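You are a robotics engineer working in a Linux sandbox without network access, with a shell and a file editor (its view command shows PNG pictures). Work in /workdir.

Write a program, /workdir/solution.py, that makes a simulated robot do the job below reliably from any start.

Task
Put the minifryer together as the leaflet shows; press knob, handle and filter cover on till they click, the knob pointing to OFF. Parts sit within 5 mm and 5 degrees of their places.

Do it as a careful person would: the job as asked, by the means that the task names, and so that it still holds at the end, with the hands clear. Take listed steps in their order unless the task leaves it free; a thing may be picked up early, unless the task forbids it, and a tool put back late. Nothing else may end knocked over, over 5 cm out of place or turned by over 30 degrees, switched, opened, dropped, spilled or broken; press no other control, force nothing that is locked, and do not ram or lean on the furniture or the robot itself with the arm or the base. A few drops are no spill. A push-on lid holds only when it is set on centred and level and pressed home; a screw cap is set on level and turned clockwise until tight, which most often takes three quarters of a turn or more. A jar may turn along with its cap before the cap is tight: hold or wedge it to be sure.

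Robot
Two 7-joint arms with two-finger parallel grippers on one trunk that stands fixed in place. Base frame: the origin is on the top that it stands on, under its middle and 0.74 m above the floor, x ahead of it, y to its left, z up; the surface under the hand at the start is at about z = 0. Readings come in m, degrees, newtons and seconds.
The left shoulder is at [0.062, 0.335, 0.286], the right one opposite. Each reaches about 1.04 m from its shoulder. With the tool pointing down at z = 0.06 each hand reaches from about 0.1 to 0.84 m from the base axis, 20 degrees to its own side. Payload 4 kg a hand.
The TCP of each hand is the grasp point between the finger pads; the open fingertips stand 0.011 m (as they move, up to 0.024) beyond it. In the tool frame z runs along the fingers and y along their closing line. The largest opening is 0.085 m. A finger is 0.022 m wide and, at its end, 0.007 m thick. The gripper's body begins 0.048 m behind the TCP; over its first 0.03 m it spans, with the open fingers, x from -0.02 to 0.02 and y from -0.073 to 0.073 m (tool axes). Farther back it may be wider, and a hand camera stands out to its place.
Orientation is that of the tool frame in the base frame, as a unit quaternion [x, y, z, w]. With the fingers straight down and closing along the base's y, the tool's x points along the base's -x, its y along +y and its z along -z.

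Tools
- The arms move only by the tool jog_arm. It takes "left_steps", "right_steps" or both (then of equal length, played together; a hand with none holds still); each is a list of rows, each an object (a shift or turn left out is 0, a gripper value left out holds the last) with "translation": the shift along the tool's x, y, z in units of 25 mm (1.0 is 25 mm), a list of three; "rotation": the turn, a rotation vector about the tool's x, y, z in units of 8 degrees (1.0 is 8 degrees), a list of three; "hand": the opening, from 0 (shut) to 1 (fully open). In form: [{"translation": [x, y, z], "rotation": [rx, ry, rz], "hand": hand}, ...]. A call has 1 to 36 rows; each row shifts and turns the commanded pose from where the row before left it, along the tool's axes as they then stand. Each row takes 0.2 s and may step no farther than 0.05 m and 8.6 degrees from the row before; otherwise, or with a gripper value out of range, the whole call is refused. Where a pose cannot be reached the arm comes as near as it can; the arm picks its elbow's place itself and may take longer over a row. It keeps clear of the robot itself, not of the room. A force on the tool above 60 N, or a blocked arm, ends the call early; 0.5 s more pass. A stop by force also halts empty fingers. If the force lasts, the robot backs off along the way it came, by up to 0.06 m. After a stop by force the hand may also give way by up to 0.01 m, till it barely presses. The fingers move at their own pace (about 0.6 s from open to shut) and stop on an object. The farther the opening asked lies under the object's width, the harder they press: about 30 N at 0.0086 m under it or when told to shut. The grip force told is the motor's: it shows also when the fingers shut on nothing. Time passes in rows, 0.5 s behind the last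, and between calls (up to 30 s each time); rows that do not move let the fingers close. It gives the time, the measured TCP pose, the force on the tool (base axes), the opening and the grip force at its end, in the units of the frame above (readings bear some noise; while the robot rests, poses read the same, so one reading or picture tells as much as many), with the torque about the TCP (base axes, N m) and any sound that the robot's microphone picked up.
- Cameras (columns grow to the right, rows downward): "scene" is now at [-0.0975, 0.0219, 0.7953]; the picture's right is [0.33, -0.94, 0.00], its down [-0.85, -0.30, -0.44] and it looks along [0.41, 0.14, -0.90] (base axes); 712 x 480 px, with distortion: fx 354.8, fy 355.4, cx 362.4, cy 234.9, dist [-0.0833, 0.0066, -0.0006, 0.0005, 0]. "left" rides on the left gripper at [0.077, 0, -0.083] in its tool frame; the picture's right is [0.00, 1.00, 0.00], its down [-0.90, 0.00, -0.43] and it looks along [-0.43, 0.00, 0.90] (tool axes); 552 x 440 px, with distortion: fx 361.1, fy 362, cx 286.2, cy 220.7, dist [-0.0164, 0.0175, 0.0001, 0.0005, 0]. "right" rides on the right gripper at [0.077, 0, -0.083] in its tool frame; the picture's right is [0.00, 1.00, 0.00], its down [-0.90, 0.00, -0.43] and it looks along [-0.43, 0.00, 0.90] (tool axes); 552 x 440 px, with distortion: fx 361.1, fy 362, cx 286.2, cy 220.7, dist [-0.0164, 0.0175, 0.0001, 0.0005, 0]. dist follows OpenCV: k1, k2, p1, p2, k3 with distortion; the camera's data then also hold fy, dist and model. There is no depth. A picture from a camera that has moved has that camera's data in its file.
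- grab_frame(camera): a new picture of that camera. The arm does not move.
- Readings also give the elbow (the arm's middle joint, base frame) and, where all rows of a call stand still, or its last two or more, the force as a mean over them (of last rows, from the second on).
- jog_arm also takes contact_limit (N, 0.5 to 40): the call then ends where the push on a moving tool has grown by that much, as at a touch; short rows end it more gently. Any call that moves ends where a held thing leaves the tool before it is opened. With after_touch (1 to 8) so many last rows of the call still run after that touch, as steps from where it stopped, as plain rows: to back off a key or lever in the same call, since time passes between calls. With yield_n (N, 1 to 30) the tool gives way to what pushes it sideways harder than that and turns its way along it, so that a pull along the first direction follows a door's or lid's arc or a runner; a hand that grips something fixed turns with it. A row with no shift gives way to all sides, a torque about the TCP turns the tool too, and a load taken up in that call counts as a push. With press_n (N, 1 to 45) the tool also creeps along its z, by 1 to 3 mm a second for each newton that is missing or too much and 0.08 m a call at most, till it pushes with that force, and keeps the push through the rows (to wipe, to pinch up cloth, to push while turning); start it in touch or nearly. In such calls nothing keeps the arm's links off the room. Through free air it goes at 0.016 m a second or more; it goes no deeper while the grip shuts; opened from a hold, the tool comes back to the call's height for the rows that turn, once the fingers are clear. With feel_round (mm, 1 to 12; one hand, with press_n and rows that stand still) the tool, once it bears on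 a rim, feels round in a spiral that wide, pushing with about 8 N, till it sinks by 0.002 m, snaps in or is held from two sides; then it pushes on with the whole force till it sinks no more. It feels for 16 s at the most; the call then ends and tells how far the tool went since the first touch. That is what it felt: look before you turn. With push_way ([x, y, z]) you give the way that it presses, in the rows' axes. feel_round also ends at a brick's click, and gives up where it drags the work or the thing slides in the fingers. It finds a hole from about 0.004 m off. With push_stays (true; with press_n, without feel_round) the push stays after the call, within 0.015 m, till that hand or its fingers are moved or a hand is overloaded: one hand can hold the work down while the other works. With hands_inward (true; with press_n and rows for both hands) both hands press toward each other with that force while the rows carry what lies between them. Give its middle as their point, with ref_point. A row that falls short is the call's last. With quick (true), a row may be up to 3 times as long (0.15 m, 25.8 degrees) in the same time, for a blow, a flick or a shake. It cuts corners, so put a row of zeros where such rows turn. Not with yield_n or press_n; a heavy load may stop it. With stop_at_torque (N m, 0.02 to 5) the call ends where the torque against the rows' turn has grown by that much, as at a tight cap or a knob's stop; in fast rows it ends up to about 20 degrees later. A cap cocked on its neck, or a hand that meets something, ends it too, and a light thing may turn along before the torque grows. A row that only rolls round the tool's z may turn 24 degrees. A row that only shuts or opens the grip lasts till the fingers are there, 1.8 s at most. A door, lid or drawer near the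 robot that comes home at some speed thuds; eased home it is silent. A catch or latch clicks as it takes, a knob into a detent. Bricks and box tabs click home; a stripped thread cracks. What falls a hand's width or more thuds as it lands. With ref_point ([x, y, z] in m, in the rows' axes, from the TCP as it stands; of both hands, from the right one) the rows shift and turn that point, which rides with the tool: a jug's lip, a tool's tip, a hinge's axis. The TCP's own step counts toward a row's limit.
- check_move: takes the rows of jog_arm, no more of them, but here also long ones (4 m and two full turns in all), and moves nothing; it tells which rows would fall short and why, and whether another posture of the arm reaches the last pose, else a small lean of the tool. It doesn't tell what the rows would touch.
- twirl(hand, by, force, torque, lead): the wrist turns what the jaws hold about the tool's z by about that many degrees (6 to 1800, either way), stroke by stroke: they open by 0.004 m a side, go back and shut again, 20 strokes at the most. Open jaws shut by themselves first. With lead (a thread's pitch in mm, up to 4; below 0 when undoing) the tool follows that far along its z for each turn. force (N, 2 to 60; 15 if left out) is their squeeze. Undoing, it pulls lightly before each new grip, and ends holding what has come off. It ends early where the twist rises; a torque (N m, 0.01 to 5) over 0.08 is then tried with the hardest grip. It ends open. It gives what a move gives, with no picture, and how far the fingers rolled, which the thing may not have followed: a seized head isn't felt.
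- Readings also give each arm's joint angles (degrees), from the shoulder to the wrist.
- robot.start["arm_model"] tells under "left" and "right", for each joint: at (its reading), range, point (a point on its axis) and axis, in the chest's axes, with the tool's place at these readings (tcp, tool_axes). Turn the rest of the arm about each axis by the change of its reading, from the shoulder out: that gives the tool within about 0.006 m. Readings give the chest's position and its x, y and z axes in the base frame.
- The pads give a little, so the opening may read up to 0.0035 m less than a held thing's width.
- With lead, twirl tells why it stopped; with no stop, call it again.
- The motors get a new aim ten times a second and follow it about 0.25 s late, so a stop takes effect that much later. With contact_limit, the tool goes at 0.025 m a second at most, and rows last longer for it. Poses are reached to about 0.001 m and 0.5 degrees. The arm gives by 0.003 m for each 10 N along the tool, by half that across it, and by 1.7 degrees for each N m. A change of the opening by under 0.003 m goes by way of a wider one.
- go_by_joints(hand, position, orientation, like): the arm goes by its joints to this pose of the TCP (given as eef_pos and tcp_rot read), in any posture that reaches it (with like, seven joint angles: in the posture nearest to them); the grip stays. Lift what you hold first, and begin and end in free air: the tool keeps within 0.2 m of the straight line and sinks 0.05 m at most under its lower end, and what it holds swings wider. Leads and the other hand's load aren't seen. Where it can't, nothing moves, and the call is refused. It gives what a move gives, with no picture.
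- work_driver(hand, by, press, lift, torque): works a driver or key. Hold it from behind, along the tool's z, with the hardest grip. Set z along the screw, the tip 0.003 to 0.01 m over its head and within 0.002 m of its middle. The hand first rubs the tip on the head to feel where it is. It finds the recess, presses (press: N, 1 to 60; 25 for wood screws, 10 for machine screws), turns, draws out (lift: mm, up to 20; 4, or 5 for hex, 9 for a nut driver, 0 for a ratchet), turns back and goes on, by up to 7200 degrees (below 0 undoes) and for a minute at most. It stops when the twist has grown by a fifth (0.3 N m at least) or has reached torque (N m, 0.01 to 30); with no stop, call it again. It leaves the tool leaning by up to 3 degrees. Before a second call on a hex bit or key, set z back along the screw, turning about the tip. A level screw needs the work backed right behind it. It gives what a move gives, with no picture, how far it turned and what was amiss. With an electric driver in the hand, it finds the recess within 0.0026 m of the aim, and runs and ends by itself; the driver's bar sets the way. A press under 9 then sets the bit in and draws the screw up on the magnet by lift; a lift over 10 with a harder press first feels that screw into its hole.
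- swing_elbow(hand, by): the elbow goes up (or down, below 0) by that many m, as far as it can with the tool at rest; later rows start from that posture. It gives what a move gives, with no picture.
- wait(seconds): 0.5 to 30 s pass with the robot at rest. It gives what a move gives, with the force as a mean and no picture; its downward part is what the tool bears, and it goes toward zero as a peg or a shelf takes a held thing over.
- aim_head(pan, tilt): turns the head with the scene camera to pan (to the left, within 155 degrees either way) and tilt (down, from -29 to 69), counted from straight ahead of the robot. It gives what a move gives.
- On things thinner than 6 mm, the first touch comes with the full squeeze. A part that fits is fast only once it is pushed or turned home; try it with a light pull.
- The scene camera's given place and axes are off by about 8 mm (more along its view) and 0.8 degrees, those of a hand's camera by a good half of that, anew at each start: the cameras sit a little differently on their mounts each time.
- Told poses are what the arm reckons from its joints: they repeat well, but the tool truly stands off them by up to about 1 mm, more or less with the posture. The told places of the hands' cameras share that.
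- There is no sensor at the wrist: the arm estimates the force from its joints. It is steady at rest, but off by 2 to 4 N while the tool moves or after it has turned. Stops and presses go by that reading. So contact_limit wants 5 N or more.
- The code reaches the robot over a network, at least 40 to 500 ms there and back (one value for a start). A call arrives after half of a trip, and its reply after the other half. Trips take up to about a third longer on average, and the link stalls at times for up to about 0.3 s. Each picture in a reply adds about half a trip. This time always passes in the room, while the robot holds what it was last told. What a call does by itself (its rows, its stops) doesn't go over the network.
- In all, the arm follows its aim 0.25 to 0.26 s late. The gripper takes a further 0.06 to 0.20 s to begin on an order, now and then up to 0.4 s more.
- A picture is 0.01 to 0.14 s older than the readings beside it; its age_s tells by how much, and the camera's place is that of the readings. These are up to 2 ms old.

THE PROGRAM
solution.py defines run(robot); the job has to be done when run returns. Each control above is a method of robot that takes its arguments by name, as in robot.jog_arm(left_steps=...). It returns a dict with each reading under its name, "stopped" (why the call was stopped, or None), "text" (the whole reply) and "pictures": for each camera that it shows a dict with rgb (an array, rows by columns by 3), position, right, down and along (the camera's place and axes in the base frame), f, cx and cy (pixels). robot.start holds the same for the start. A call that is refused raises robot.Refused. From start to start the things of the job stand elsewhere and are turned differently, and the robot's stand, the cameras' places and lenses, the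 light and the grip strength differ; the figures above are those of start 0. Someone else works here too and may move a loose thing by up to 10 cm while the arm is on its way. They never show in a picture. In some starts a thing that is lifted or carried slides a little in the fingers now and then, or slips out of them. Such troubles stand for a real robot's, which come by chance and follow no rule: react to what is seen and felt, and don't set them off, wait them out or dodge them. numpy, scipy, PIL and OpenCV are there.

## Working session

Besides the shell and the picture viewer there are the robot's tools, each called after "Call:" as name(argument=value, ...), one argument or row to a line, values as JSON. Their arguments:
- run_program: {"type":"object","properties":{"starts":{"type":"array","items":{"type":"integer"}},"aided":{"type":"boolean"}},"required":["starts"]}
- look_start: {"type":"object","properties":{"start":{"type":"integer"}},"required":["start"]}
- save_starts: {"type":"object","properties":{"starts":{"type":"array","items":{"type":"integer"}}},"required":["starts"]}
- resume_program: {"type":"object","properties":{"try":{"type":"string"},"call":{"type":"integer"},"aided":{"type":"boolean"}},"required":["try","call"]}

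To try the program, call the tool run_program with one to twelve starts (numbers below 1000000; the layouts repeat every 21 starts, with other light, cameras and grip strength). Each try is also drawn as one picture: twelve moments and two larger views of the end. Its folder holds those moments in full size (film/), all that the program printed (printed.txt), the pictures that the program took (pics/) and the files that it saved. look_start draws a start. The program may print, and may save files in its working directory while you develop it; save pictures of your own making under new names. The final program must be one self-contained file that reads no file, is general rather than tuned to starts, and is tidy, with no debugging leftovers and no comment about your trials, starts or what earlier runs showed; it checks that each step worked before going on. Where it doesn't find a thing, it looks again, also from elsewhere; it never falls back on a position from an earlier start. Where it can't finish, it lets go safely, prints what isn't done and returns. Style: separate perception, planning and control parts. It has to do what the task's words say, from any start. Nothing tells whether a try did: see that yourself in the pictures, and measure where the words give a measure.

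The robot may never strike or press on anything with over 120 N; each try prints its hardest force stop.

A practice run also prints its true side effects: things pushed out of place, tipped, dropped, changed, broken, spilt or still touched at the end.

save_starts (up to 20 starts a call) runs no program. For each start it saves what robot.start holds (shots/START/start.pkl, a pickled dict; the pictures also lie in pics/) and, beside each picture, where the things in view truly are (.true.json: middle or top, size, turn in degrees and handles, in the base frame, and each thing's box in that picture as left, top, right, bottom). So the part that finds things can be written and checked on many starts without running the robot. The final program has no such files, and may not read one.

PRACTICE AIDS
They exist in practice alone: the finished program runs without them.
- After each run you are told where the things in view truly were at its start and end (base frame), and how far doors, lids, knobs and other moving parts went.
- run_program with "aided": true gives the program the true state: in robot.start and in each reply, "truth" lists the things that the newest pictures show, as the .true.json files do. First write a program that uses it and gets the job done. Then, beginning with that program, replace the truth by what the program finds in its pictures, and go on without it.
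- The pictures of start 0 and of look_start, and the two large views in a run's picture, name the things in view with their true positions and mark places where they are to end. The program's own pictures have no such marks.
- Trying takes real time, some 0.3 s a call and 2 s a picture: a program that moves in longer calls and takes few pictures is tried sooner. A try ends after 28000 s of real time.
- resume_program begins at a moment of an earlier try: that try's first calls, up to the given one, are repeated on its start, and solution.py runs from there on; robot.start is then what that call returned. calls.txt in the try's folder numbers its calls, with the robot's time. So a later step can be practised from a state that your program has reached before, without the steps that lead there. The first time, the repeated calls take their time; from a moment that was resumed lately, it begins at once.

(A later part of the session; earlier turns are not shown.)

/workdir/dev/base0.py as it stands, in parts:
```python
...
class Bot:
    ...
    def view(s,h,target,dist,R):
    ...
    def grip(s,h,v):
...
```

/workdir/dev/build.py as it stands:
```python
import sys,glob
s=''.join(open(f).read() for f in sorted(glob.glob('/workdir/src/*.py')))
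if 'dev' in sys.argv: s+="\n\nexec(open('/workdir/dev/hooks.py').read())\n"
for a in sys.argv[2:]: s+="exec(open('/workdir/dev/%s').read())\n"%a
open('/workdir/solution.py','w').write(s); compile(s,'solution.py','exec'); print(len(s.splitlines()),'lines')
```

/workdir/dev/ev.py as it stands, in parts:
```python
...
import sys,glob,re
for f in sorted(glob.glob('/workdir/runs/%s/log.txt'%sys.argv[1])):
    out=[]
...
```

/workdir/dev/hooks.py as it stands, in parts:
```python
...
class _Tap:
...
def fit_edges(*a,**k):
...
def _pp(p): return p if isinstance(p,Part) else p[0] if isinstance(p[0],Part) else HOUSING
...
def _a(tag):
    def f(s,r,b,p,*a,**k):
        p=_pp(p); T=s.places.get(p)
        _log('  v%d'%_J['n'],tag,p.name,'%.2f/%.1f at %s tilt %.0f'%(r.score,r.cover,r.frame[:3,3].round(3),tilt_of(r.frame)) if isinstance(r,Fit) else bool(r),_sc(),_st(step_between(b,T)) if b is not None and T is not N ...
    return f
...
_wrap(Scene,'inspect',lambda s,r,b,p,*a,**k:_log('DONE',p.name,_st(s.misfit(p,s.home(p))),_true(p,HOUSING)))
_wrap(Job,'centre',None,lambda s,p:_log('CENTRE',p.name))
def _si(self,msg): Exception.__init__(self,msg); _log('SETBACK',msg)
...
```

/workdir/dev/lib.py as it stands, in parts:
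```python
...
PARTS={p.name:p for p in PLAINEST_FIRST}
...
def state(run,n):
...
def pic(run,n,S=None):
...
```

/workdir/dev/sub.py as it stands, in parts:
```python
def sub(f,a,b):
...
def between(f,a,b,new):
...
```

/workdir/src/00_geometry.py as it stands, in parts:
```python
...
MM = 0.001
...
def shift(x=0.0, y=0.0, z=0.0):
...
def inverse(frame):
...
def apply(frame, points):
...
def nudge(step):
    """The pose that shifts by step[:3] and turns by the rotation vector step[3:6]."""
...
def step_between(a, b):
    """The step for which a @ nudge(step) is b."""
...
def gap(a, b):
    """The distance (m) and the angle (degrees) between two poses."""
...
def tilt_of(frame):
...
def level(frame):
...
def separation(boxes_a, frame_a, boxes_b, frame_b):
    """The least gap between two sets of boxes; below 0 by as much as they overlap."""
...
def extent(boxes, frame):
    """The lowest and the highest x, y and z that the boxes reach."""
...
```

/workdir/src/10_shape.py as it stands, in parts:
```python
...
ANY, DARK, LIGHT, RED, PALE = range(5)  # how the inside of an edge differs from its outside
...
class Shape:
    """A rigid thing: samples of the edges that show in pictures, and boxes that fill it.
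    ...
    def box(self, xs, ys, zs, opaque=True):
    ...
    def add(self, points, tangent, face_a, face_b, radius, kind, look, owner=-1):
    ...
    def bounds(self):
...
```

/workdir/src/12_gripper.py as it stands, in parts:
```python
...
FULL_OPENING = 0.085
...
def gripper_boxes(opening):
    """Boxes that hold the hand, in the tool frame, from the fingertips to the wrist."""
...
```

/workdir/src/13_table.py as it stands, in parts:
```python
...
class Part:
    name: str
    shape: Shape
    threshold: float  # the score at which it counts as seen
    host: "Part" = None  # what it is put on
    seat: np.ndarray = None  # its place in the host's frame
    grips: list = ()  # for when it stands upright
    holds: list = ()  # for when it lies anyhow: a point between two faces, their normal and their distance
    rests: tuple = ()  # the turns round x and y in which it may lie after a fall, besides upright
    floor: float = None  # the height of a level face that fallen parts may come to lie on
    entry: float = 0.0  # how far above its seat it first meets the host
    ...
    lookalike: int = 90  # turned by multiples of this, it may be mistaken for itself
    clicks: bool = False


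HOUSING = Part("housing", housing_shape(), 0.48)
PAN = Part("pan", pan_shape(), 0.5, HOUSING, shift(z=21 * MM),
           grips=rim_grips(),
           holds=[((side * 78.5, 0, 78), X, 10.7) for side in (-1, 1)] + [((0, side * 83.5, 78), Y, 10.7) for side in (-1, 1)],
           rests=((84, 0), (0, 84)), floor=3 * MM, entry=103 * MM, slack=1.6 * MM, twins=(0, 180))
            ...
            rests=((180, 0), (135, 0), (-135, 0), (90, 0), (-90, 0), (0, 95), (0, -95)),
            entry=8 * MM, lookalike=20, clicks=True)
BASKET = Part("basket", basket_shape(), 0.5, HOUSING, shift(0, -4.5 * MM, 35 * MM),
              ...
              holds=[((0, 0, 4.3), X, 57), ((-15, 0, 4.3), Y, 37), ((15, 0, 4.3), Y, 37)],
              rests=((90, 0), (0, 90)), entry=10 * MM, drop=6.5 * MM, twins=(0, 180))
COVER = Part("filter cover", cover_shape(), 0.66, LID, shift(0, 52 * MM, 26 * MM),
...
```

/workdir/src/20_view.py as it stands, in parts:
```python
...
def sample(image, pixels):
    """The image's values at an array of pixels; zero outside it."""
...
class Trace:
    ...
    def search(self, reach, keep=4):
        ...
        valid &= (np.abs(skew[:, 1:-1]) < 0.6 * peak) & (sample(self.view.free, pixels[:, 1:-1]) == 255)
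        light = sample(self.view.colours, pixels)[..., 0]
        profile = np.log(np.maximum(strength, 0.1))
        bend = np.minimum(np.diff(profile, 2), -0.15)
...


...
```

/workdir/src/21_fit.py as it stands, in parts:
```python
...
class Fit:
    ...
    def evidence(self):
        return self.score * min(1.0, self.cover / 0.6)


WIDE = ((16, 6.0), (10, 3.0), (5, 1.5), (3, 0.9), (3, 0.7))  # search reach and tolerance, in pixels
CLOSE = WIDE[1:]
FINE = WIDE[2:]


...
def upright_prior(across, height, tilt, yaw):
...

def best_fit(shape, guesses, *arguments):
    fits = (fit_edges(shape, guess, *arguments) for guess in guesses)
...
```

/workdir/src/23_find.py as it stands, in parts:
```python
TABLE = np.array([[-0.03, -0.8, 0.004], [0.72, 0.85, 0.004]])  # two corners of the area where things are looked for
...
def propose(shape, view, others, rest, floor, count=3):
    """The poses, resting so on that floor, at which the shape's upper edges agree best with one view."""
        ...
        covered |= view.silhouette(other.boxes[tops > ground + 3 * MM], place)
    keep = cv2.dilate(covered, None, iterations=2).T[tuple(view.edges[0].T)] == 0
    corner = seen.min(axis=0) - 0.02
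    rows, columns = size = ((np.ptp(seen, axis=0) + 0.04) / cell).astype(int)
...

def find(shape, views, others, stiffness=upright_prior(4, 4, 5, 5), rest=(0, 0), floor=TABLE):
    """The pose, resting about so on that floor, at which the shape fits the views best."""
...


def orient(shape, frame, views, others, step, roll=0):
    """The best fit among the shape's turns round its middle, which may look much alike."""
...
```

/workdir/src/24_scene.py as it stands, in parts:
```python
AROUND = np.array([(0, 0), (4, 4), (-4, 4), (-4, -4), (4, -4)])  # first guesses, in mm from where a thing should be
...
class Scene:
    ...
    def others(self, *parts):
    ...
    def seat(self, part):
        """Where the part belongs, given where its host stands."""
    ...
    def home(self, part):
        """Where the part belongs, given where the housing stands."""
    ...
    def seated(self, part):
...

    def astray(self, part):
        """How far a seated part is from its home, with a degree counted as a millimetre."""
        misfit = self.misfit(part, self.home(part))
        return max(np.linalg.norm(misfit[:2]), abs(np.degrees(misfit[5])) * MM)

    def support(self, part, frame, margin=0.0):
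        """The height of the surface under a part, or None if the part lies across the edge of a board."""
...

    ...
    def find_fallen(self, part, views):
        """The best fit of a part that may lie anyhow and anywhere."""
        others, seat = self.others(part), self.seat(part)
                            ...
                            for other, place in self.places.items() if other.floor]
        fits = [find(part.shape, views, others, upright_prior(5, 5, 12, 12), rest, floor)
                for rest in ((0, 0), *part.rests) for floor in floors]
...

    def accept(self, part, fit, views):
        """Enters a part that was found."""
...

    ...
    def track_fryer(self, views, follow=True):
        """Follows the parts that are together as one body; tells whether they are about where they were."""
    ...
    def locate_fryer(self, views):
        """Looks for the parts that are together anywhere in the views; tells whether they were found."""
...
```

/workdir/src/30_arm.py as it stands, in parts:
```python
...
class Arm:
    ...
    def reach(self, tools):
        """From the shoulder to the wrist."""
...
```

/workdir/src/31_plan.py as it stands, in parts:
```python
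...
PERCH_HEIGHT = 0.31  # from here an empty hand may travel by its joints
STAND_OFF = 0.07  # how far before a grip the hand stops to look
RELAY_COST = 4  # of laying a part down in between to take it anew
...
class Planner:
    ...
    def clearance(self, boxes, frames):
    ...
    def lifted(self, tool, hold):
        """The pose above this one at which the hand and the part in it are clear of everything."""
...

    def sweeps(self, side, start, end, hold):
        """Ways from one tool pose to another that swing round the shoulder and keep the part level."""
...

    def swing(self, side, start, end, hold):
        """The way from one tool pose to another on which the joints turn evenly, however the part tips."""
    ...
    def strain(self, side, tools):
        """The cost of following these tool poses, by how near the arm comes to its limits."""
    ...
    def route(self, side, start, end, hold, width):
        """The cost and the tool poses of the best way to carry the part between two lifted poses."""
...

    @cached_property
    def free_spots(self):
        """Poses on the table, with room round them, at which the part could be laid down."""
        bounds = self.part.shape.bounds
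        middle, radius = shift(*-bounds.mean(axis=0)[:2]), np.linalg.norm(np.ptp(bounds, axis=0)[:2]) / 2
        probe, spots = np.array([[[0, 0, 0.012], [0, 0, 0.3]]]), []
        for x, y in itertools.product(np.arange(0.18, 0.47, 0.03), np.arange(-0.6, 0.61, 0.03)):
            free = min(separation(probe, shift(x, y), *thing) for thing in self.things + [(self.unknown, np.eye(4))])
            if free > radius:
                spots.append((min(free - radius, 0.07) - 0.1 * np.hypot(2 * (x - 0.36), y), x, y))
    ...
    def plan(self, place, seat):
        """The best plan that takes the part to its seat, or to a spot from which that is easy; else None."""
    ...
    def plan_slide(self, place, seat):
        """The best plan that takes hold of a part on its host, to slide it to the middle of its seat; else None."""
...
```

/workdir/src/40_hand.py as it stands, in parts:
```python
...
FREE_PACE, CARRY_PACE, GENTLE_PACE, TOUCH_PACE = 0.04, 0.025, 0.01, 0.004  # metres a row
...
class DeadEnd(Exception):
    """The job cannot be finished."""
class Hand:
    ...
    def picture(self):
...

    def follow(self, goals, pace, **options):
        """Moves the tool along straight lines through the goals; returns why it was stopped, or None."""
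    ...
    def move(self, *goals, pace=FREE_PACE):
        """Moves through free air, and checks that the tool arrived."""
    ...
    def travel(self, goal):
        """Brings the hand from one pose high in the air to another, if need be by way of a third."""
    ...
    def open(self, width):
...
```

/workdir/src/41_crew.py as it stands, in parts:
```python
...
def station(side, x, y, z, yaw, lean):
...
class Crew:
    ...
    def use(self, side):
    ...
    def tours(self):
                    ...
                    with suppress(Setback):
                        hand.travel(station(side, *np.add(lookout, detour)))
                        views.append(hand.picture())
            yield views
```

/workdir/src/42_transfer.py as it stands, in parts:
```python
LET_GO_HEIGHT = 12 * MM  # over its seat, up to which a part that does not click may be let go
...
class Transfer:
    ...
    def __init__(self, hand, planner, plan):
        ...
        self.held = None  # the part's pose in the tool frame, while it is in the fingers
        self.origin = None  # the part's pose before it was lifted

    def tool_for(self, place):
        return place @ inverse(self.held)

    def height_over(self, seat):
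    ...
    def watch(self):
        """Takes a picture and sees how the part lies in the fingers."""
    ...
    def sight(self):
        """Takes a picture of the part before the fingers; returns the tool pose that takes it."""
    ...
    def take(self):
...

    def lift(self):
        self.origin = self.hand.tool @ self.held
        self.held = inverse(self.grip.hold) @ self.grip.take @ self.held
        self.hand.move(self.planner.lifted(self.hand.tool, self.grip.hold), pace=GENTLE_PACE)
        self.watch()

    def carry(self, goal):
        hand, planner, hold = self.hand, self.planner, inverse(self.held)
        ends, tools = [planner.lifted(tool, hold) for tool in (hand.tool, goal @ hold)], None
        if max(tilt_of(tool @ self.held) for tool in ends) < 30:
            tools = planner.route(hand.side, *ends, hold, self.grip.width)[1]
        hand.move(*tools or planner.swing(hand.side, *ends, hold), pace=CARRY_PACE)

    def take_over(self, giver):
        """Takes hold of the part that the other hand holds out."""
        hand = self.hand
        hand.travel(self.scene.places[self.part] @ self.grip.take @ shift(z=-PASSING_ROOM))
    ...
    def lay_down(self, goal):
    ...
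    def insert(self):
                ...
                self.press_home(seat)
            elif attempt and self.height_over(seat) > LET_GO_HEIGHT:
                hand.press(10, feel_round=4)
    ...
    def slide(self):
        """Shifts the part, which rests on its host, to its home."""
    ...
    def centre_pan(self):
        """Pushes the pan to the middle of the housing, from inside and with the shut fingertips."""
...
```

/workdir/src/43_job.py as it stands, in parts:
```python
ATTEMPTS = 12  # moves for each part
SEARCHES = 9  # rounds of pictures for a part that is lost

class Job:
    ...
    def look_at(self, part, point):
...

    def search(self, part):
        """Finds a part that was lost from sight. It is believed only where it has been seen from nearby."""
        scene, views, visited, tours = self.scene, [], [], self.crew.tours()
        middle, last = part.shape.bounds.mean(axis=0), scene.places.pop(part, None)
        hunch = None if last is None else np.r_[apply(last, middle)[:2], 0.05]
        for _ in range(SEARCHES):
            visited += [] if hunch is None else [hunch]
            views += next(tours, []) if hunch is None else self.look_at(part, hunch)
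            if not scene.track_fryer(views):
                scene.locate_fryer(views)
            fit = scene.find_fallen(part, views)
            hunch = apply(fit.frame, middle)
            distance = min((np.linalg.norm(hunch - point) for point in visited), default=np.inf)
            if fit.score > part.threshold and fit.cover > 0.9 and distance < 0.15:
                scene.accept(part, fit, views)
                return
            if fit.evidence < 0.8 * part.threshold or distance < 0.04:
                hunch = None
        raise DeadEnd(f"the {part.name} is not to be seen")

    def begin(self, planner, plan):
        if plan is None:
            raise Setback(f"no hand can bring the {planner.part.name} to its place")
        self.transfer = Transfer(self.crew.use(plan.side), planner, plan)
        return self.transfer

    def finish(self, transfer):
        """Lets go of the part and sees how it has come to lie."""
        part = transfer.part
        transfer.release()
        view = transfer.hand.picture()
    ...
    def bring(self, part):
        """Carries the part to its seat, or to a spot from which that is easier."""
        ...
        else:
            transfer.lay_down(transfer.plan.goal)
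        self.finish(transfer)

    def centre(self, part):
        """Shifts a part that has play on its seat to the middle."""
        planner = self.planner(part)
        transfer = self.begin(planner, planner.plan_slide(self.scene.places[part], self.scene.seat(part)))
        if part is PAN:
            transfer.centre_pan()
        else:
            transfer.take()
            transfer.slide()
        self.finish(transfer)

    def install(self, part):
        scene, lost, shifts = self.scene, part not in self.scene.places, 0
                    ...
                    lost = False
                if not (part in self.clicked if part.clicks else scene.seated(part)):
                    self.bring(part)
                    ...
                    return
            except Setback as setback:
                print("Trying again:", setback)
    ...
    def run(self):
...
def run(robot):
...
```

```bash
cd /workdir/dev; cat sub.py; cat ../src/00_geometry.py | sed -n 1,122p
```

```text
def sub(f,a,b):
    f='/workdir/'+(f if '/' in f else __import__('glob').glob('/workdir/src/%s*'%f)[0][9:]); s=open(f).read(); assert s.count(a)>=1,(f,a); open(f,'w').write(s.replace(a,b))
def between(f,a,b,new):
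    "replace from a up to (not including) b"
    f='/workdir/'+(f if '/' in f else __import__('glob').glob('/workdir/src/%s*'%f)[0][9:]); s=open(f).read(); i=s.index(a); j=s.index(b,i+1) if b else len(s); open(f,'w').write(s[:i]+new+s[j:])
"""Assembles the minifryer in the leaflet's order.

The file has five parts: geometry, models, perception, planning and control.
Poses are 4 x 4 matrices in metres; the models are drawn in millimetres.
"""
import itertools
from collections import defaultdict
from contextlib import suppress
from copy import copy
from dataclasses import dataclass, replace
from functools import cached_property, lru_cache

import cv2
import numpy as np
from scipy.linalg import block_diag
from scipy.spatial.transform import Rotation

# ======================================================================
# Geometry
# ======================================================================

MM = 0.001
X, Y, Z = np.eye(3)


def unit(v):
    return v / np.maximum(np.linalg.norm(v, axis=-1, keepdims=True), 1e-12)


def dot(a, b):
    return np.einsum("...i,...i->...", a, b)


def pose(rotation=np.eye(3), position=(0, 0, 0)):
    result = np.eye(4)
    result[:3, :3] = rotation
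    result[:3, 3] = position
    return result


def shift(x=0.0, y=0.0, z=0.0):
    return pose(position=(x, y, z))


def turn(axis, degrees):
    return pose(Rotation.from_rotvec(np.radians(degrees) * np.asarray(axis, float)).as_matrix())


def inverse(frame):
    return pose(frame[:3, :3].T, -frame[:3, :3].T @ frame[:3, 3])


def apply(frame, points):
    return np.asarray(points) @ frame[:3, :3].T + frame[:3, 3]


def nudge(step):
    """The pose that shifts by step[:3] and turns by the rotation vector step[3:6]."""
    return pose(Rotation.from_rotvec(step[3:6]).as_matrix(), step[:3])


def step_between(a, b):
    """The step for which a @ nudge(step) is b."""
    change = inverse(a) @ b
    return np.r_[change[:3, 3], Rotation.from_matrix(change[:3, :3]).as_rotvec()]


def gap(a, b):
    """The distance (m) and the angle (degrees) between two poses."""
    step = step_between(a, b)
    return np.linalg.norm(step[:3]), np.degrees(np.linalg.norm(step[3:]))


def yaw_of(frame):
    return np.degrees(np.arctan2(frame[1, 0] - frame[0, 1], frame[0, 0] + frame[1, 1]))


def tilt_of(frame):
    return np.degrees(np.arccos(np.clip(frame[2, 2], -1, 1)))


def wrap(degrees):
    return (degrees + 180) % 360 - 180


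def level(frame):
    return shift(*frame[:3, 3]) @ turn(Z, yaw_of(frame))


def box_corners(boxes):
    """The eight corners of each box; a box is a pair of lowest and highest corner."""
    picks = np.array(list(itertools.product((0, 1), repeat=3)))
    return np.asarray(boxes)[:, picks, np.arange(3)]


def separation(boxes_a, frame_a, boxes_b, frame_b):
    """The least gap between two sets of boxes; below 0 by as much as they overlap."""
    axes_a, axes_b = frame_a[:3, :3].T, frame_b[:3, :3].T
    crossed = np.cross(axes_a[:, None], axes_b).reshape(9, 3)
    axes = np.concatenate([axes_a, axes_b, unit(crossed[dot(crossed, crossed) > 1e-6])])
    (middle_a, half_a), (middle_b, half_b) = (
        (apply(frame, boxes.mean(axis=1)) @ axes.T, np.ptp(boxes, axis=1) / 2 @ np.abs(axes @ frame[:3, :3]).T)
        for boxes, frame in ((boxes_a, frame_a), (boxes_b, frame_b)))
    return (np.abs(middle_a[:, None] - middle_b) - half_a[:, None] - half_b).max(axis=2).min()


def extent(boxes, frame):
    """The lowest and the highest x, y and z that the boxes reach."""
    corners = apply(frame, box_corners(boxes))
    return corners.min(axis=(0, 1)), corners.max(axis=(0, 1))


def rays_blocked(eye, points, boxes):
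    """For each point and box, whether the box lies between the eye and the point."""
    rays = points - eye
    scale = 1 / np.where(np.abs(rays) < 1e-9, 1e-9, rays).T.copy()[..., None]
    low, high = ((boxes[:, end] - eye).T.copy()[:, None] * scale for end in (0, 1))
    enter, leave = np.minimum(low, high).max(axis=0), np.maximum(low, high).min(axis=0)
    reach = 1 - 0.8 * MM / np.linalg.norm(rays, axis=1, keepdims=True)
    return (enter < leave) & (enter < reach) & (leave > 0)
```

```bash
cd /workdir/dev; cat > tmp.py <<'E'
from sub import *
sub('20','''    @cached_property
    def edges(self):''','''    @cached_property
    def red(self):
        """A mask of the pixels on or beside something red."""
        red, green, blue = cv2.split(cv2.GaussianBlur(self.rgb.astype(np.float32), (0, 0), 1))
        mask = np.minimum(red - 2 * green + blue, red - blue) > 0.18 * (red + 30)
        return cv2.dilate(np.uint8(255 * mask), None, iterations=2)

    @cached_property
    def edges(self):''')
sub('20','''        light = sample(self.view.colours, pixels)[..., 0]
''','''        valid &= (look != RED) | (sample(self.view.red, pixels[:, 1:-1]) > 0)
        light = sample(self.view.colours, pixels)[..., 0]
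''')
sub('23','''    keep = cv2.dilate(covered, None, iterations=2).T[tuple(view.edges[0].T)] == 0
''','''    covered = cv2.dilate(covered, None, iterations=2)
    if np.mean(shape.edges["look"] == RED) > 0.5:
        covered |= ~view.red
    keep = covered.T[tuple(view.edges[0].T)] == 0
''')
sub('13','''    clicks: bool = False
''','''    clicks: bool = False
    rolls: bool = False  # whether it could roll off the table after a long fall
''')
sub('13','lookalike=20, clicks=True)','lookalike=20, clicks=True, rolls=True)')
between('24','    def astray','    def support','''    def astray(self, part):
        """How far the middle of a seated part is from its home, with a degree counted as a millimetre."""
        misfit, middle = self.misfit(part, self.home(part)), part.shape.bounds.mean(axis=0)
        return max(np.linalg.norm((apply(nudge(misfit), middle) - middle)[:2]), abs(np.degrees(misfit[5])) * MM)

''')
sub('31','''    def sweeps(self''','''    def lowered(self, side, tools, hold):
        """A way at the clear height, brought as low as the things near it allow if the part could roll away."""
        if not self.part.rolls:
            return tools
        hand, load = gripper_boxes(FULL_OPENING), self.part.shape.bounds[None] + np.outer((-0.06, 0.06), X + Y)
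        dense = [a @ nudge(step_between(a, b) * i / 3) for a, b in zip(tools, tools[1:]) for i in range(3)] + tools[-1:]

        def free(tool):
            room = min(separation(load, level(tool @ inverse(hold)), *thing) for thing in self.things[:-1])
            return room > 0.02 and self.clearance(hand, [tool]) > 0.02

        sinks = [next((sink for sink in np.arange(self.clear_height - LOW_CARRY, 0, -0.01) if free(shift(z=-sink) @ tool)), 0)
                 for tool in dense]
        low = [shift(z=-min(sinks[max(i - 1, 0):i + 2])) @ tool for i, tool in enumerate(dense)]
        return low if self.strain(side, low[:1] + low) < np.inf else tools

    def sweeps(self''')
sub('31','''STAND_OFF = ''','''LOW_CARRY = 0.06  # the least height at which a part is carried
STAND_OFF = ''')
between('42','    def lift(self)','    def take_over','''    def lift(self):
        hand, planner, hold = self.hand, self.planner, self.grip.hold
        self.origin = hand.tool @ self.held
        self.held = inverse(hold) @ self.grip.take @ self.held
        hand.move(*planner.lowered(hand.side, [planner.lifted(hand.tool, hold)], hold), pace=GENTLE_PACE)
        self.watch()

    def carry(self, goal):
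        hand, planner, hold = self.hand, self.planner, inverse(self.held)
        ends, tools = [planner.lifted(tool, hold) for tool in (hand.tool, goal @ hold)], None
        if max(tilt_of(tool @ self.held) for tool in ends) < 30:
            tools = planner.route(hand.side, *ends, hold, self.grip.width)[1]
        way = planner.lowered(hand.side, tools, hold) if tools else planner.swing(hand.side, *ends, hold)
        hand.move(*way, pace=GENTLE_PACE if self.part.rolls else CARRY_PACE)

''')
sub('42','''            elif attempt and self.height_over(seat) > LET_GO_HEIGHT:''','''            elif attempt and part is not PAN and self.height_over(seat) > LET_GO_HEIGHT:''')
sub('42','''                self.origin = None
                return
''','''                self.origin = None
                if part.drop:  # the fingertips bear on the host, and would drag it along as they open
                    hand.move(shift(z=1.2 * MM) @ hand.tool)
                return
''')
sub('43','''    def finish(self, transfer):
        """Lets go of the part and sees how it has come to lie."""
        part = transfer.part
''','''    def finish(self, transfer, part):
        """Lets go, and sees how the part has come to lie."""
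''')
between('43','''            transfer.lay_down(transfer.plan.goal)''','    def install','''            transfer.lay_down(transfer.plan.goal)
        self.finish(transfer, part)

    def centre(self, loose, part):
        """Shifts what has play on its seat, the part or its host, to the middle."""
        planner = self.planner(loose)
        transfer = self.begin(planner, planner.plan_slide(self.scene.places[loose], self.scene.seat(loose)))
        if loose is PAN:
            transfer.centre_pan()
        else:
            transfer.take()
            transfer.slide()
        self.finish(transfer, part)

''')
between('43','''                if not (part in self.clicked''','            except Setback as setback','''                loose = [one for one in (part, part.host) if scene.astray(one) > one.slack + shifts * 0.4 * MM]
                if not (part in self.clicked if part.clicks else scene.seated(part)):
                    self.bring(part)
                elif loose and shifts < 3:
                    shifts += 1
                    self.centre(loose[0], part)
                else:
                    scene.fryer.append(part)
                    return
''')
E
python tmp.py; sed -i "s/_wrap(Job,'centre',None,lambda s,p:/_wrap(Job,'centre',None,lambda s,p,q:/" hooks.py; cat t_fall.py; grep -h "DONE control head\|DONE knob" ../runs/026*/log.txt | cut -c8-100 | sed 's/control //' | paste - - | cut -c1-170 | head -14
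```

```text
# t_fall.py run first : locate_fallen on the 10 tour views starting at picture 'first'
from lib import *
R,n=sys.argv[1],int(sys.argv[2]); S=state(R,n); V=[pic(R,k,S) for k in range(n,n+10)]; S0=state(R,10)
tr={}
for v in V:
    for t in v.d['truth']:
        if t['name'] in NAMES: tr[NAMES[t['name']][0]]=(t,*NAMES[t['name']][1:])
ims=[]
for p in PLAINEST_FIRST:
    if p in (HOUSING,PAN) or (len(sys.argv)>3 and p.name.split()[-1] not in sys.argv[3:]): continue
    seat=S.seat; S.seat=S.home; t0=time.time(); ok=S.locate_fallen(p,V,-1); T=S.places[p]; f=judge(p.shape,T,V,S.others(p)); t,y,z=tr[p]
    print('%-13s %.2f/%.1f (thr %.2f) err %s tilt %.0f/%d  %.0fs'%(p.name,f.score,f.cover,p.threshold,((apply(T,np.array([0,-y,z])*MM)-t['centre'])*1e3).round(),tilt_of(T),t['tilt'],time.time()-t0),flush=True)
    b=max((Trace(v,p.shape,T,S.others(p)) for v in V),key=lambda t:len(t.index)); ims.append(draw(b.view,[b],size=200,label=p.name))
sheet('/tmp/s%s.png'%R[-2:],ims,7)
DONE head (-1.6 0.7 1.7 | 0.3 0.0 0.0) TRUE(-0 2 0 yaw 0 tilt 1)	DONE knob (-0.8 -0.2 0.9 | 0.1 0.0 -0.3) TRUE(0 1 2 yaw -1 tilt 1)
DONE head (-0.1 1.0 -0.2 | 0.4 0.1 -0.0) TRUE(1 2 0 yaw 0 tilt 1)	DONE knob (-0.1 -1.9 0.3 | 0.1 -0.0 1.5) TRUE(-0 -0 2 yaw 1 tilt 1)
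DONE head (-0.5 4.0 0.4 | 1.9 0.4 -0.1) TRUE(0 1 -0 yaw 0 tilt 1)	DONE head (-0.1 0.6 0.5 | 0.4 -0.1 0.1) TRUE(0 1 -0 yaw 0 tilt 1)
DONE knob (0.1 -1.4 -0.5 | 0.1 -0.0 -0.4) TRUE(0 -1 2 yaw 0 tilt 1)	DONE head (1.3 1.0 0.9 | 0.3 0.0 -0.1) TRUE(-0 1 0 yaw 0 tilt 1)
DONE knob (0.5 -0.6 0.2 | 0.1 -0.0 2.0) TRUE(0 -0 2 yaw 1 tilt 1)	DONE head (0.6 1.0 0.9 | 0.5 -0.2 -0.1) TRUE(1 1 0 yaw 0 tilt 1)
DONE knob (-0.2 -1.2 0.9 | 0.1 -0.0 -0.0) TRUE(1 -1 2 yaw -1 tilt 1)	DONE head (0.1 -0.6 0.8 | 0.2 -0.2 -0.2) TRUE(-0 1 -0 yaw 0 tilt 1)
DONE knob (-0.9 -2.2 0.5 | 0.1 0.0 1.2) TRUE(-0 0 2 yaw 1 tilt 1)	DONE head (0.8 4.1 1.2 | 1.6 -0.5 -0.1) TRUE(0 1 -0 yaw 0 tilt 1)
DONE head (-0.4 1.3 0.8 | 0.6 -0.1 0.1) TRUE(0 1 -0 yaw 0 tilt 1)	DONE knob (0.2 -1.3 0.9 | 0.1 0.0 -0.1) TRUE(1 -1 2 yaw -1 tilt 1)
DONE head (0.3 3.5 1.9 | 1.7 -0.4 0.2) TRUE(1 1 0 yaw 0 tilt 1)	DONE head (-0.7 0.6 1.5 | 0.3 -0.1 0.1) TRUE(1 1 0 yaw 0 tilt 1)
DONE knob (0.0 -1.2 1.3 | 0.1 -0.0 1.2) TRUE(0 -1 2 yaw 0 tilt 1)	DONE head (-0.1 -0.1 0.2 | 0.3 0.1 0.0) TRUE(1 1 0 yaw 0 tilt 1)
DONE knob (-0.1 -1.3 -0.9 | 0.1 -0.0 1.0) TRUE(2 -1 2 yaw 0 tilt 1)	DONE head (-0.3 1.2 0.9 | 0.5 0.2 -0.6) TRUE(-0 1 0 yaw 0 tilt 1)
```

```bash
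cd /workdir/dev; cat > t_false.py <<'E'
# t_false.py run... : best false find of each part in the two last views before its step (the true one is masked)
from lib import *
for R in sys.argv[1:]:
    L=open(glob.glob('/workdir/runs/%s/log.txt'%R)[0]).read().splitlines(); n=10; seen=set(); out=''
    for l in L:
        m=re.search(r' v(\d+) ',l)
        if m: n=int(m[1])
        m=re.search(r'PLAN (.*?) (left|right)',l)
        if m and m[1] in PARTS and m[1] not in seen and n>10:
            seen.add(m[1]); p=PARTS[m[1]]; S=state(R,n); V=[pic(R,k,S) for k in (n-1,n)]
            blk=Shape(1); blk.box(*(p.shape.bounds.T/MM+(-4,4))); S.places[replace(p,shape=blk,floor=None)]=S.places.pop(p)
            t0=time.time(); f=S.find_fallen(p,V); d=gap(f.frame,S.seat(p))[0]
            out+=' %s %.2f/%.1f%s t%.0f%s;'%(p.name.split()[-1],f.score,f.cover,'!!' if f.score>p.threshold and f.cover>.9 else '',tilt_of(f.frame),' SEAT' if d<.012 else '')
    print(R[-2:],out,flush=True)
E
(python t_false.py 026_start85 026_start86 026_start87 026_start88 > /tmp/a.txt 2>&1 &); time python t_false.py 026_start90 026_start91 026_start92 026_start93 2>&1 | tail; sleep 10; tail /tmp/a.txt
```

```text
90  head 0.44/0.9 t90; knob 0.16/0.7 t32; basket 0.51/1.0!! t89; handle 0.72/1.1!! t22; lid 0.42/1.3 t164; filter 0.77/0.7 t8; cover 0.71/1.0!! t94;
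91  head 0.36/1.7 t82; knob 0.19/1.0 t41; basket 0.37/1.9 t80; handle 0.57/0.8 t53; lid 0.38/0.8 t95; filter 0.82/0.6 t16; cover 0.58/1.4 t88;
92  head 0.43/1.3 t84; knob 0.24/1.0 t80; basket 0.49/0.7 t175; handle 0.69/0.9!! t25; lid 0.72/0.6 t179; filter 0.72/0.7 t11; cover 0.65/0.5 t7;
93  pan 0.23/1.0 t87; head 0.43/1.0 t92; knob 0.15/1.5 t123; basket 0.41/1.1 t92; handle 0.76/0.8 t106; lid 0.44/0.9 t167; filter 0.71/1.1!! t6; cover 0.72/0.5 t178;
85  head 0.46/1.1 t96; knob 0.14/1.0 t46; basket 0.46/1.6 t89; handle 0.78/0.8 t5; lid 0.61/0.4 t168; filter 0.78/0.8 t8; cover 0.49/0.8 t170;
86  pan 0.48/0.8 t95; head 0.38/1.6 t95; knob 0.12/1.9 t129; basket 0.51/1.5!! t83; handle 0.58/1.7 t22; lid 0.68/1.3!! t179; filter 0.76/0.6 t8; cover 0.67/1.0!! t97;
87  pan 0.29/0.7 t3; head 0.49/0.6 t6; knob 0.61/1.0!! t11; basket 0.49/0.9 t4; handle 0.79/0.7 t88; lid 0.40/0.8 t166; filter 0.83/0.9!! t86; cover 0.52/0.6 t102;
88  head 0.37/1.5 t84; knob 0.07/0.7 t135; basket 0.45/0.6 t92; handle 0.59/0.7 t79; lid 0.39/1.0 t2; filter 0.74/0.8 t6; cover 0.57/0.6 t3;
real	3m8.665s
user	2m50.288s
sys	0m0.378s
```

```bash
cd /workdir/dev; cat > tmp.py <<'E'
from sub import *
between('23','def find(','def orient','''def candidates(shape, views, others, stiffness, rest=(0, 0), floor=TABLE):
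    """Fits of the shape, resting about so on that floor, wherever the views suggest it."""
    proposals = [fit for view in views for fit in propose(shape, view, others, rest, floor)]
    proposals.sort(key=lambda fit: -fit.score)
    return [fit_edges(shape, proposal.frame, views, stiffness, others) for proposal in proposals[:10]]


def find(shape, views, others, stiffness=upright_prior(4, 4, 5, 5)):
    """The best fit of a shape that stands on the table."""
    return best_of(candidates(shape, views, others, stiffness))


''')
between('21','def best_fit','','''def best_of(fits):
    return max(fits, key=lambda fit: fit.evidence, default=Fit(np.eye(4), 0, 0))


def best_fit(shape, guesses, *arguments):
    return best_of(fit_edges(shape, guess, *arguments) for guess in guesses)


''')
sub('21','''        return self.score * min(1.0, self.cover / 0.6)
''','''        return self.score * min(1.0, self.cover / 0.6)

    @property
    def proof(self):
        """The score, as far as two views bear it out."""
        return self.score * min(1.0, self.cover / 1.7)
''')
between('24','        fits = [find(part.shape, views, others, upright_prior(5, 5, 12','    def accept','''        fits = [fit for rest in ((0, 0), *part.rests) for floor in floors
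                for fit in candidates(part.shape, views, others, upright_prior(5, 5, 12, 12), rest, floor)]
        guesses = [seat @ shift(x * MM, y * MM, z) for x, y in AROUND for z in (0, part.entry)]
        fits.append(best_fit(part.shape, guesses, views, upright_prior(4, 4, 5, 5), others))
        fits.sort(key=lambda fit: -fit.proof)
        fits += [orient(part.shape, fit.frame, views, others, part.lookalike, roll)
                 for fit in fits[:2] for roll in range(0, 360, 90)]
        return sorted(fits, key=lambda fit: -(fit.proof > part.threshold) - fit.evidence - 0.01 * fit.frame[2, 2])

''')
sub('24','"""The best fit of a part that may lie anyhow and anywhere."""','"""Fits of a part that may lie anyhow and anywhere, the best first."""')
between('43','            fit = scene.find_fallen','        raise DeadEnd(f"the {part.name} is not to be','''            hunch = None
            for fit in scene.find_fallen(part, views):
                point = apply(fit.frame, middle)
                distance = min((np.linalg.norm((point - other)[:2]) for other in visited), default=np.inf)
                if fit.proof > part.threshold and distance < 0.15:
                    scene.accept(part, fit, views)
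                    return
                if fit.evidence > 0.9 * part.threshold and distance > 0.04:
                    hunch = point
                    break
''')
sub('dev/hooks.py',"p=_pp(p); T=s.places.get(p)\n","p=_pp(p); T=s.places.get(p); r=r[0] if isinstance(r,list) else r\n")
sub('dev/t_false.py',"f=S.find_fallen(p,V);","f=max(S.find_fallen(p,V),key=lambda f:f.proof); pen=min(separation(p.shape.boxes,f.frame,o.boxes,T) for o,T in S.others(p)); low=extent(p.shape.boxes,f.frame)[0][2];")
sub('dev/t_false.py',"f.score>p.threshold and f.cover>.9","f.proof>p.threshold-.06")
sub('dev/t_false.py',"' SEAT' if d<.012 else ''","(' SEAT' if d<.012 else '')+(' pen %.0f low %.0f at %s'%(pen*1e3,low*1e3,f.frame[:2,3].round(2)) if f.proof>p.threshold-.06 else '')")
E
python tmp.py; (python t_false.py 026_start85 026_start86 026_start87 026_start88 > /tmp/a.txt 2>&1 &); python t_false.py 026_start90 026_start91 026_start92 026_start93 2>&1 | tail; sleep 15; tail /tmp/a.txt
```

```text
90  head 0.42/1.3 t91; knob 0.15/2.0 t91; basket 0.36/1.7 t88; handle 0.72/1.1 t49; lid 0.38/1.6 t174; filter 0.62/1.4!! t110 pen 155 low 4 at [0.58 0.  ]; cover 0.48/2.0 t102;
91  head 0.36/1.7 t82; knob 0.12/2.0 t118; basket 0.37/1.9 t80; handle 0.42/1.7 t10; lid 0.39/1.2 t174; filter 0.69/2.0!! t89 pen 0 low 87 at [0.42 0.2 ]; cover 0.47/1.8 t92;
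92  head 0.33/1.7 t85; knob 0.24/1.0 t106; basket 0.29/1.8 t88; handle 0.52/1.9 t20; lid 0.31/1.2 t165; filter 0.55/1.5 t84; cover 0.45/1.9 t96;
93  pan 0.24/1.4 t8; head 0.39/1.4 t92; knob 0.13/1.7 t163; basket 0.47/1.2 t90; handle 0.48/1.9 t148; lid 0.57/0.9 t176; filter 0.52/1.6!! t103 pen -1 low 139 at [0.3  0.25]; cover 0.42/1.9 t93;
85  head 0.46/1.2 t83; knob 0.13/2.0 t136; basket 0.46/1.6 t89; handle 0.55/2.0 t155; lid 0.34/1.5 t165; filter 0.56/1.6!! t102 pen -1 low 139 at [0.28 0.02]; cover 0.47/2.0 t85;
86  pan 0.45/0.9 t176; head 0.38/1.6 t95; knob 0.12/1.9 t129; basket 0.52/1.7!! t83 pen -31 low 7 at [0.47 0.17]; handle 0.57/1.7!! t22 pen 75 low -8 at [0.53 0.37]; lid 0.68/1.3 t179; filter 0.69/1.5!! t102 pen 133 low 0 at [0.67 0.11]; cover 0.54/1.9 t91;
87  pan 0.25/1.6 t10; head 0.31/1.7 t92; knob 0.61/1.0 t11; basket 0.37/1.7 t89; handle 0.50/1.8 t96; lid 0.29/1.6 t10; filter 0.56/1.7!! t1 pen 31 low -3 at [0.22 0.03]; cover 0.50/1.9 t84;
88  head 0.36/1.7 t84; knob 0.04/1.4 t139; basket 0.38/1.3 t92; handle 0.51/1.9 t28; lid 0.27/1.8 t172; filter 0.57/1.5!! t96 pen -2 low 138 at [0.23 0.15]; cover 0.54/1.4 t91;
```

```bash
cd /workdir/dev; cat > tmp.py <<'E'
from sub import *
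between('43','    def search(self','    def begin','''    def search(self, part):
        """Finds a part that was lost from sight. It is believed only where it has been seen from nearby."""
        scene, views, visited, tours = self.scene, [], [], self.crew.tours()
        middle, last = part.shape.bounds.mean(axis=0), scene.places.pop(part, None)
        hunch = None if last is None else np.r_[apply(last, middle)[:2], 0.05]
        for count, margin in enumerate(np.linspace(0.08, 0, SEARCHES)):
            if hunch is None or count % 3 == 2:
                views = views[-6:] + next(tours, [])
            else:
                views = views[-14:] + self.look_at(part, hunch)
                visited.append(hunch)
            if not scene.track_fryer(views):
                scene.locate_fryer(views)
            hunch = None
            for fit in scene.find_fallen(part, views):
                point = apply(fit.frame, middle)
                distance = min((np.linalg.norm((point - other)[:2]) for other in visited), default=np.inf)
                if fit.proof > part.threshold + margin and distance < 0.15:
                    scene.accept(part, fit, views)
                    return
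                if fit.evidence > 0.9 * part.threshold and distance > 0.04:
                    hunch = point
                    break
        raise DeadEnd(f"the {part.name} is not to be seen")

''')
sub('43','SEARCHES = 9','SEARCHES = 11')
sub('13','rests=((90, 0), (0, 90)), entry=10 * MM, drop','entry=10 * MM, drop')
sub('24','for roll in range(0, 360, 90)]','for roll in (range(0, 360, 90) if part.rests else (0,))]')
E
python tmp.py; grep -n "def look_at" -A8 ../src/43_job.py
```

```text
28:    def look_at(self, part, point):
29-        hand, views = self.crew.hand, []
30-        for vantage in self.planner(part).vantages(hand.side, hand.tool, point):
31-            hand.travel(vantage)
32-            views.append(hand.picture())
33-        return views
34-
35-    def search(self, part):
36-        """Finds a part that was lost from sight. It is believed only where it has been seen from nearby."""
```

```bash
cd /workdir/dev; cat > tmp.py <<'E'
from sub import *
between('43','    def look_at(self','    def search','''    def look_at(self, part, point):
        """Two views of the point, by the hand at work if that can reach."""
        for hand in sorted(self.crew.hands.values(), key=lambda hand: hand is not self.crew.hand):
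            vantages = self.planner(part).vantages(hand.side, hand.tool, point)
            if vantages:
                return [self.crew.use(hand.side).picture_from(vantage) for vantage in vantages]
        return []

''')
sub('40','''    def follow(self''','''    def picture_from(self, tool):
        self.travel(tool)
        return self.picture()

    def follow(self''')
sub('41','''                        hand.travel(station(side, *np.add(lookout, detour)))
                        views.append(hand.picture())
''','''                        views.append(hand.picture_from(station(side, *np.add(lookout, detour))))
''')
E
python tmp.py; cd ..; python dev/build.py dev
```

```text
2069 lines
```

Call:
run_program(
  starts=[94,95],
  aided=true,
)

```text
start 94: the program ran to its end; ended at 1279 s after 649 calls; force stops 0; side effects: none; picture: runs/027_start94/film.png
truly, at the start (base frame, m): minifryer housing middle [0.385, -0.164, 0.062], turned -97.0 degrees; oil pan middle [0.27, 0.191, 0.058], turned -89.0 degrees; control head middle [0.406, -0.569, 0.085], turned 86.0 degrees; small fry basket middle [0.469, 0.195, 0.06], turned 159.0 degrees; minifryer lid middle [0.435, -0.401, 0.034], turned -90.0 degrees; grease filter middle [0.186, -0.259, 0.005], turned -177.0 degrees; heat knob middle [0.117, -0.667, 0.011], turned 107.0 degrees; basket handle middle [0.384, 0.008, 0.017], turned 33.0 degrees; filter cover middle [0.222, -0.409, 0.015], turned 138.0 degrees; minifryer leaflet middle [0.645, -0.166, 0.133], turned -90.0 degrees; blue prep board middle [0.365, -0.471, 0.004], turned -90.0 degrees; white prep board middle [0.341, 0.137, 0.004], turned -89.0 degrees
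truly, at the end (base frame, m): minifryer housing middle [0.385, -0.163, 0.062], turned -96.0 degrees; oil pan middle [0.382, -0.163, 0.071], turned -97.0 degrees; control head middle [0.418, -0.167, 0.105], turned -96.0 degrees; small fry basket middle [0.348, -0.162, 0.086], turned -97.0 degrees; minifryer lid middle [0.38, -0.161, 0.14], turned -96.0 degrees; grease filter middle [0.432, -0.168, 0.145], turned -96.0 degrees; heat knob middle [0.493, -0.175, 0.187], turned -97.0 degrees; basket handle middle [0.233, -0.148, 0.136], turned -96.0 degrees; filter cover middle [0.432, -0.167, 0.147], turned -96.0 degrees
Trying again: the pan would not go home
Trying again: the pan would not go home
Trying again: the pan would not go home
Trying again: the control head is not in the fingers
Trying again: the right arm was stopped: stopped in row 11 (right hand): the held thing left the tool; the commanded pose is now the measured one

start 95: the program ran to its end; ended at 945 s after 496 calls; force stops 0; side effects: none; picture: runs/027_start95/film.png
truly, at the start (base frame, m): minifryer housing middle [0.393, -0.156, 0.062], turned -84.0 degrees; oil pan middle [0.192, 0.116, 0.058], turned 132.0 degrees; control head middle [0.461, -0.62, 0.085], turned 2.0 degrees; small fry basket middle [0.451, 0.1, 0.06], turned 180.0 degrees; minifryer lid middle [0.435, -0.401, 0.034], turned -90.0 degrees; grease filter middle [0.037, -0.496, 0.005], turned -26.0 degrees; heat knob middle [0.198, -0.253, 0.011], turned 132.0 degrees; basket handle middle [0.128, -0.131, 0.009], turned -81.0 degrees; filter cover middle [0.191, -0.372, 0.014], turned -175.0 degrees; minifryer leaflet middle [0.645, -0.166, 0.133], turned -90.0 degrees; blue prep board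 middle [0.365, -0.471, 0.004], turned -90.0 degrees; white prep board middle [0.356, 0.132, 0.004], turned -90.0 degrees
truly, at the end (base frame, m): minifryer housing middle [0.392, -0.15, 0.062], turned -84.0 degrees; oil pan middle [0.388, -0.147, 0.071], turned -84.0 degrees; control head middle [0.426, -0.145, 0.105], turned -84.0 degrees; small fry basket middle [0.356, -0.15, 0.087], turned -84.0 degrees; minifryer lid middle [0.387, -0.147, 0.14], turned -84.0 degrees; grease filter middle [0.438, -0.141, 0.145], turned -84.0 degrees; heat knob middle [0.501, -0.137, 0.186], turned -83.0 degrees; basket handle middle [0.241, -0.162, 0.136], turned -85.0 degrees; filter cover middle [0.439, -0.142, 0.147], turned 96.0 degrees
Trying again: the handle would not go home
```

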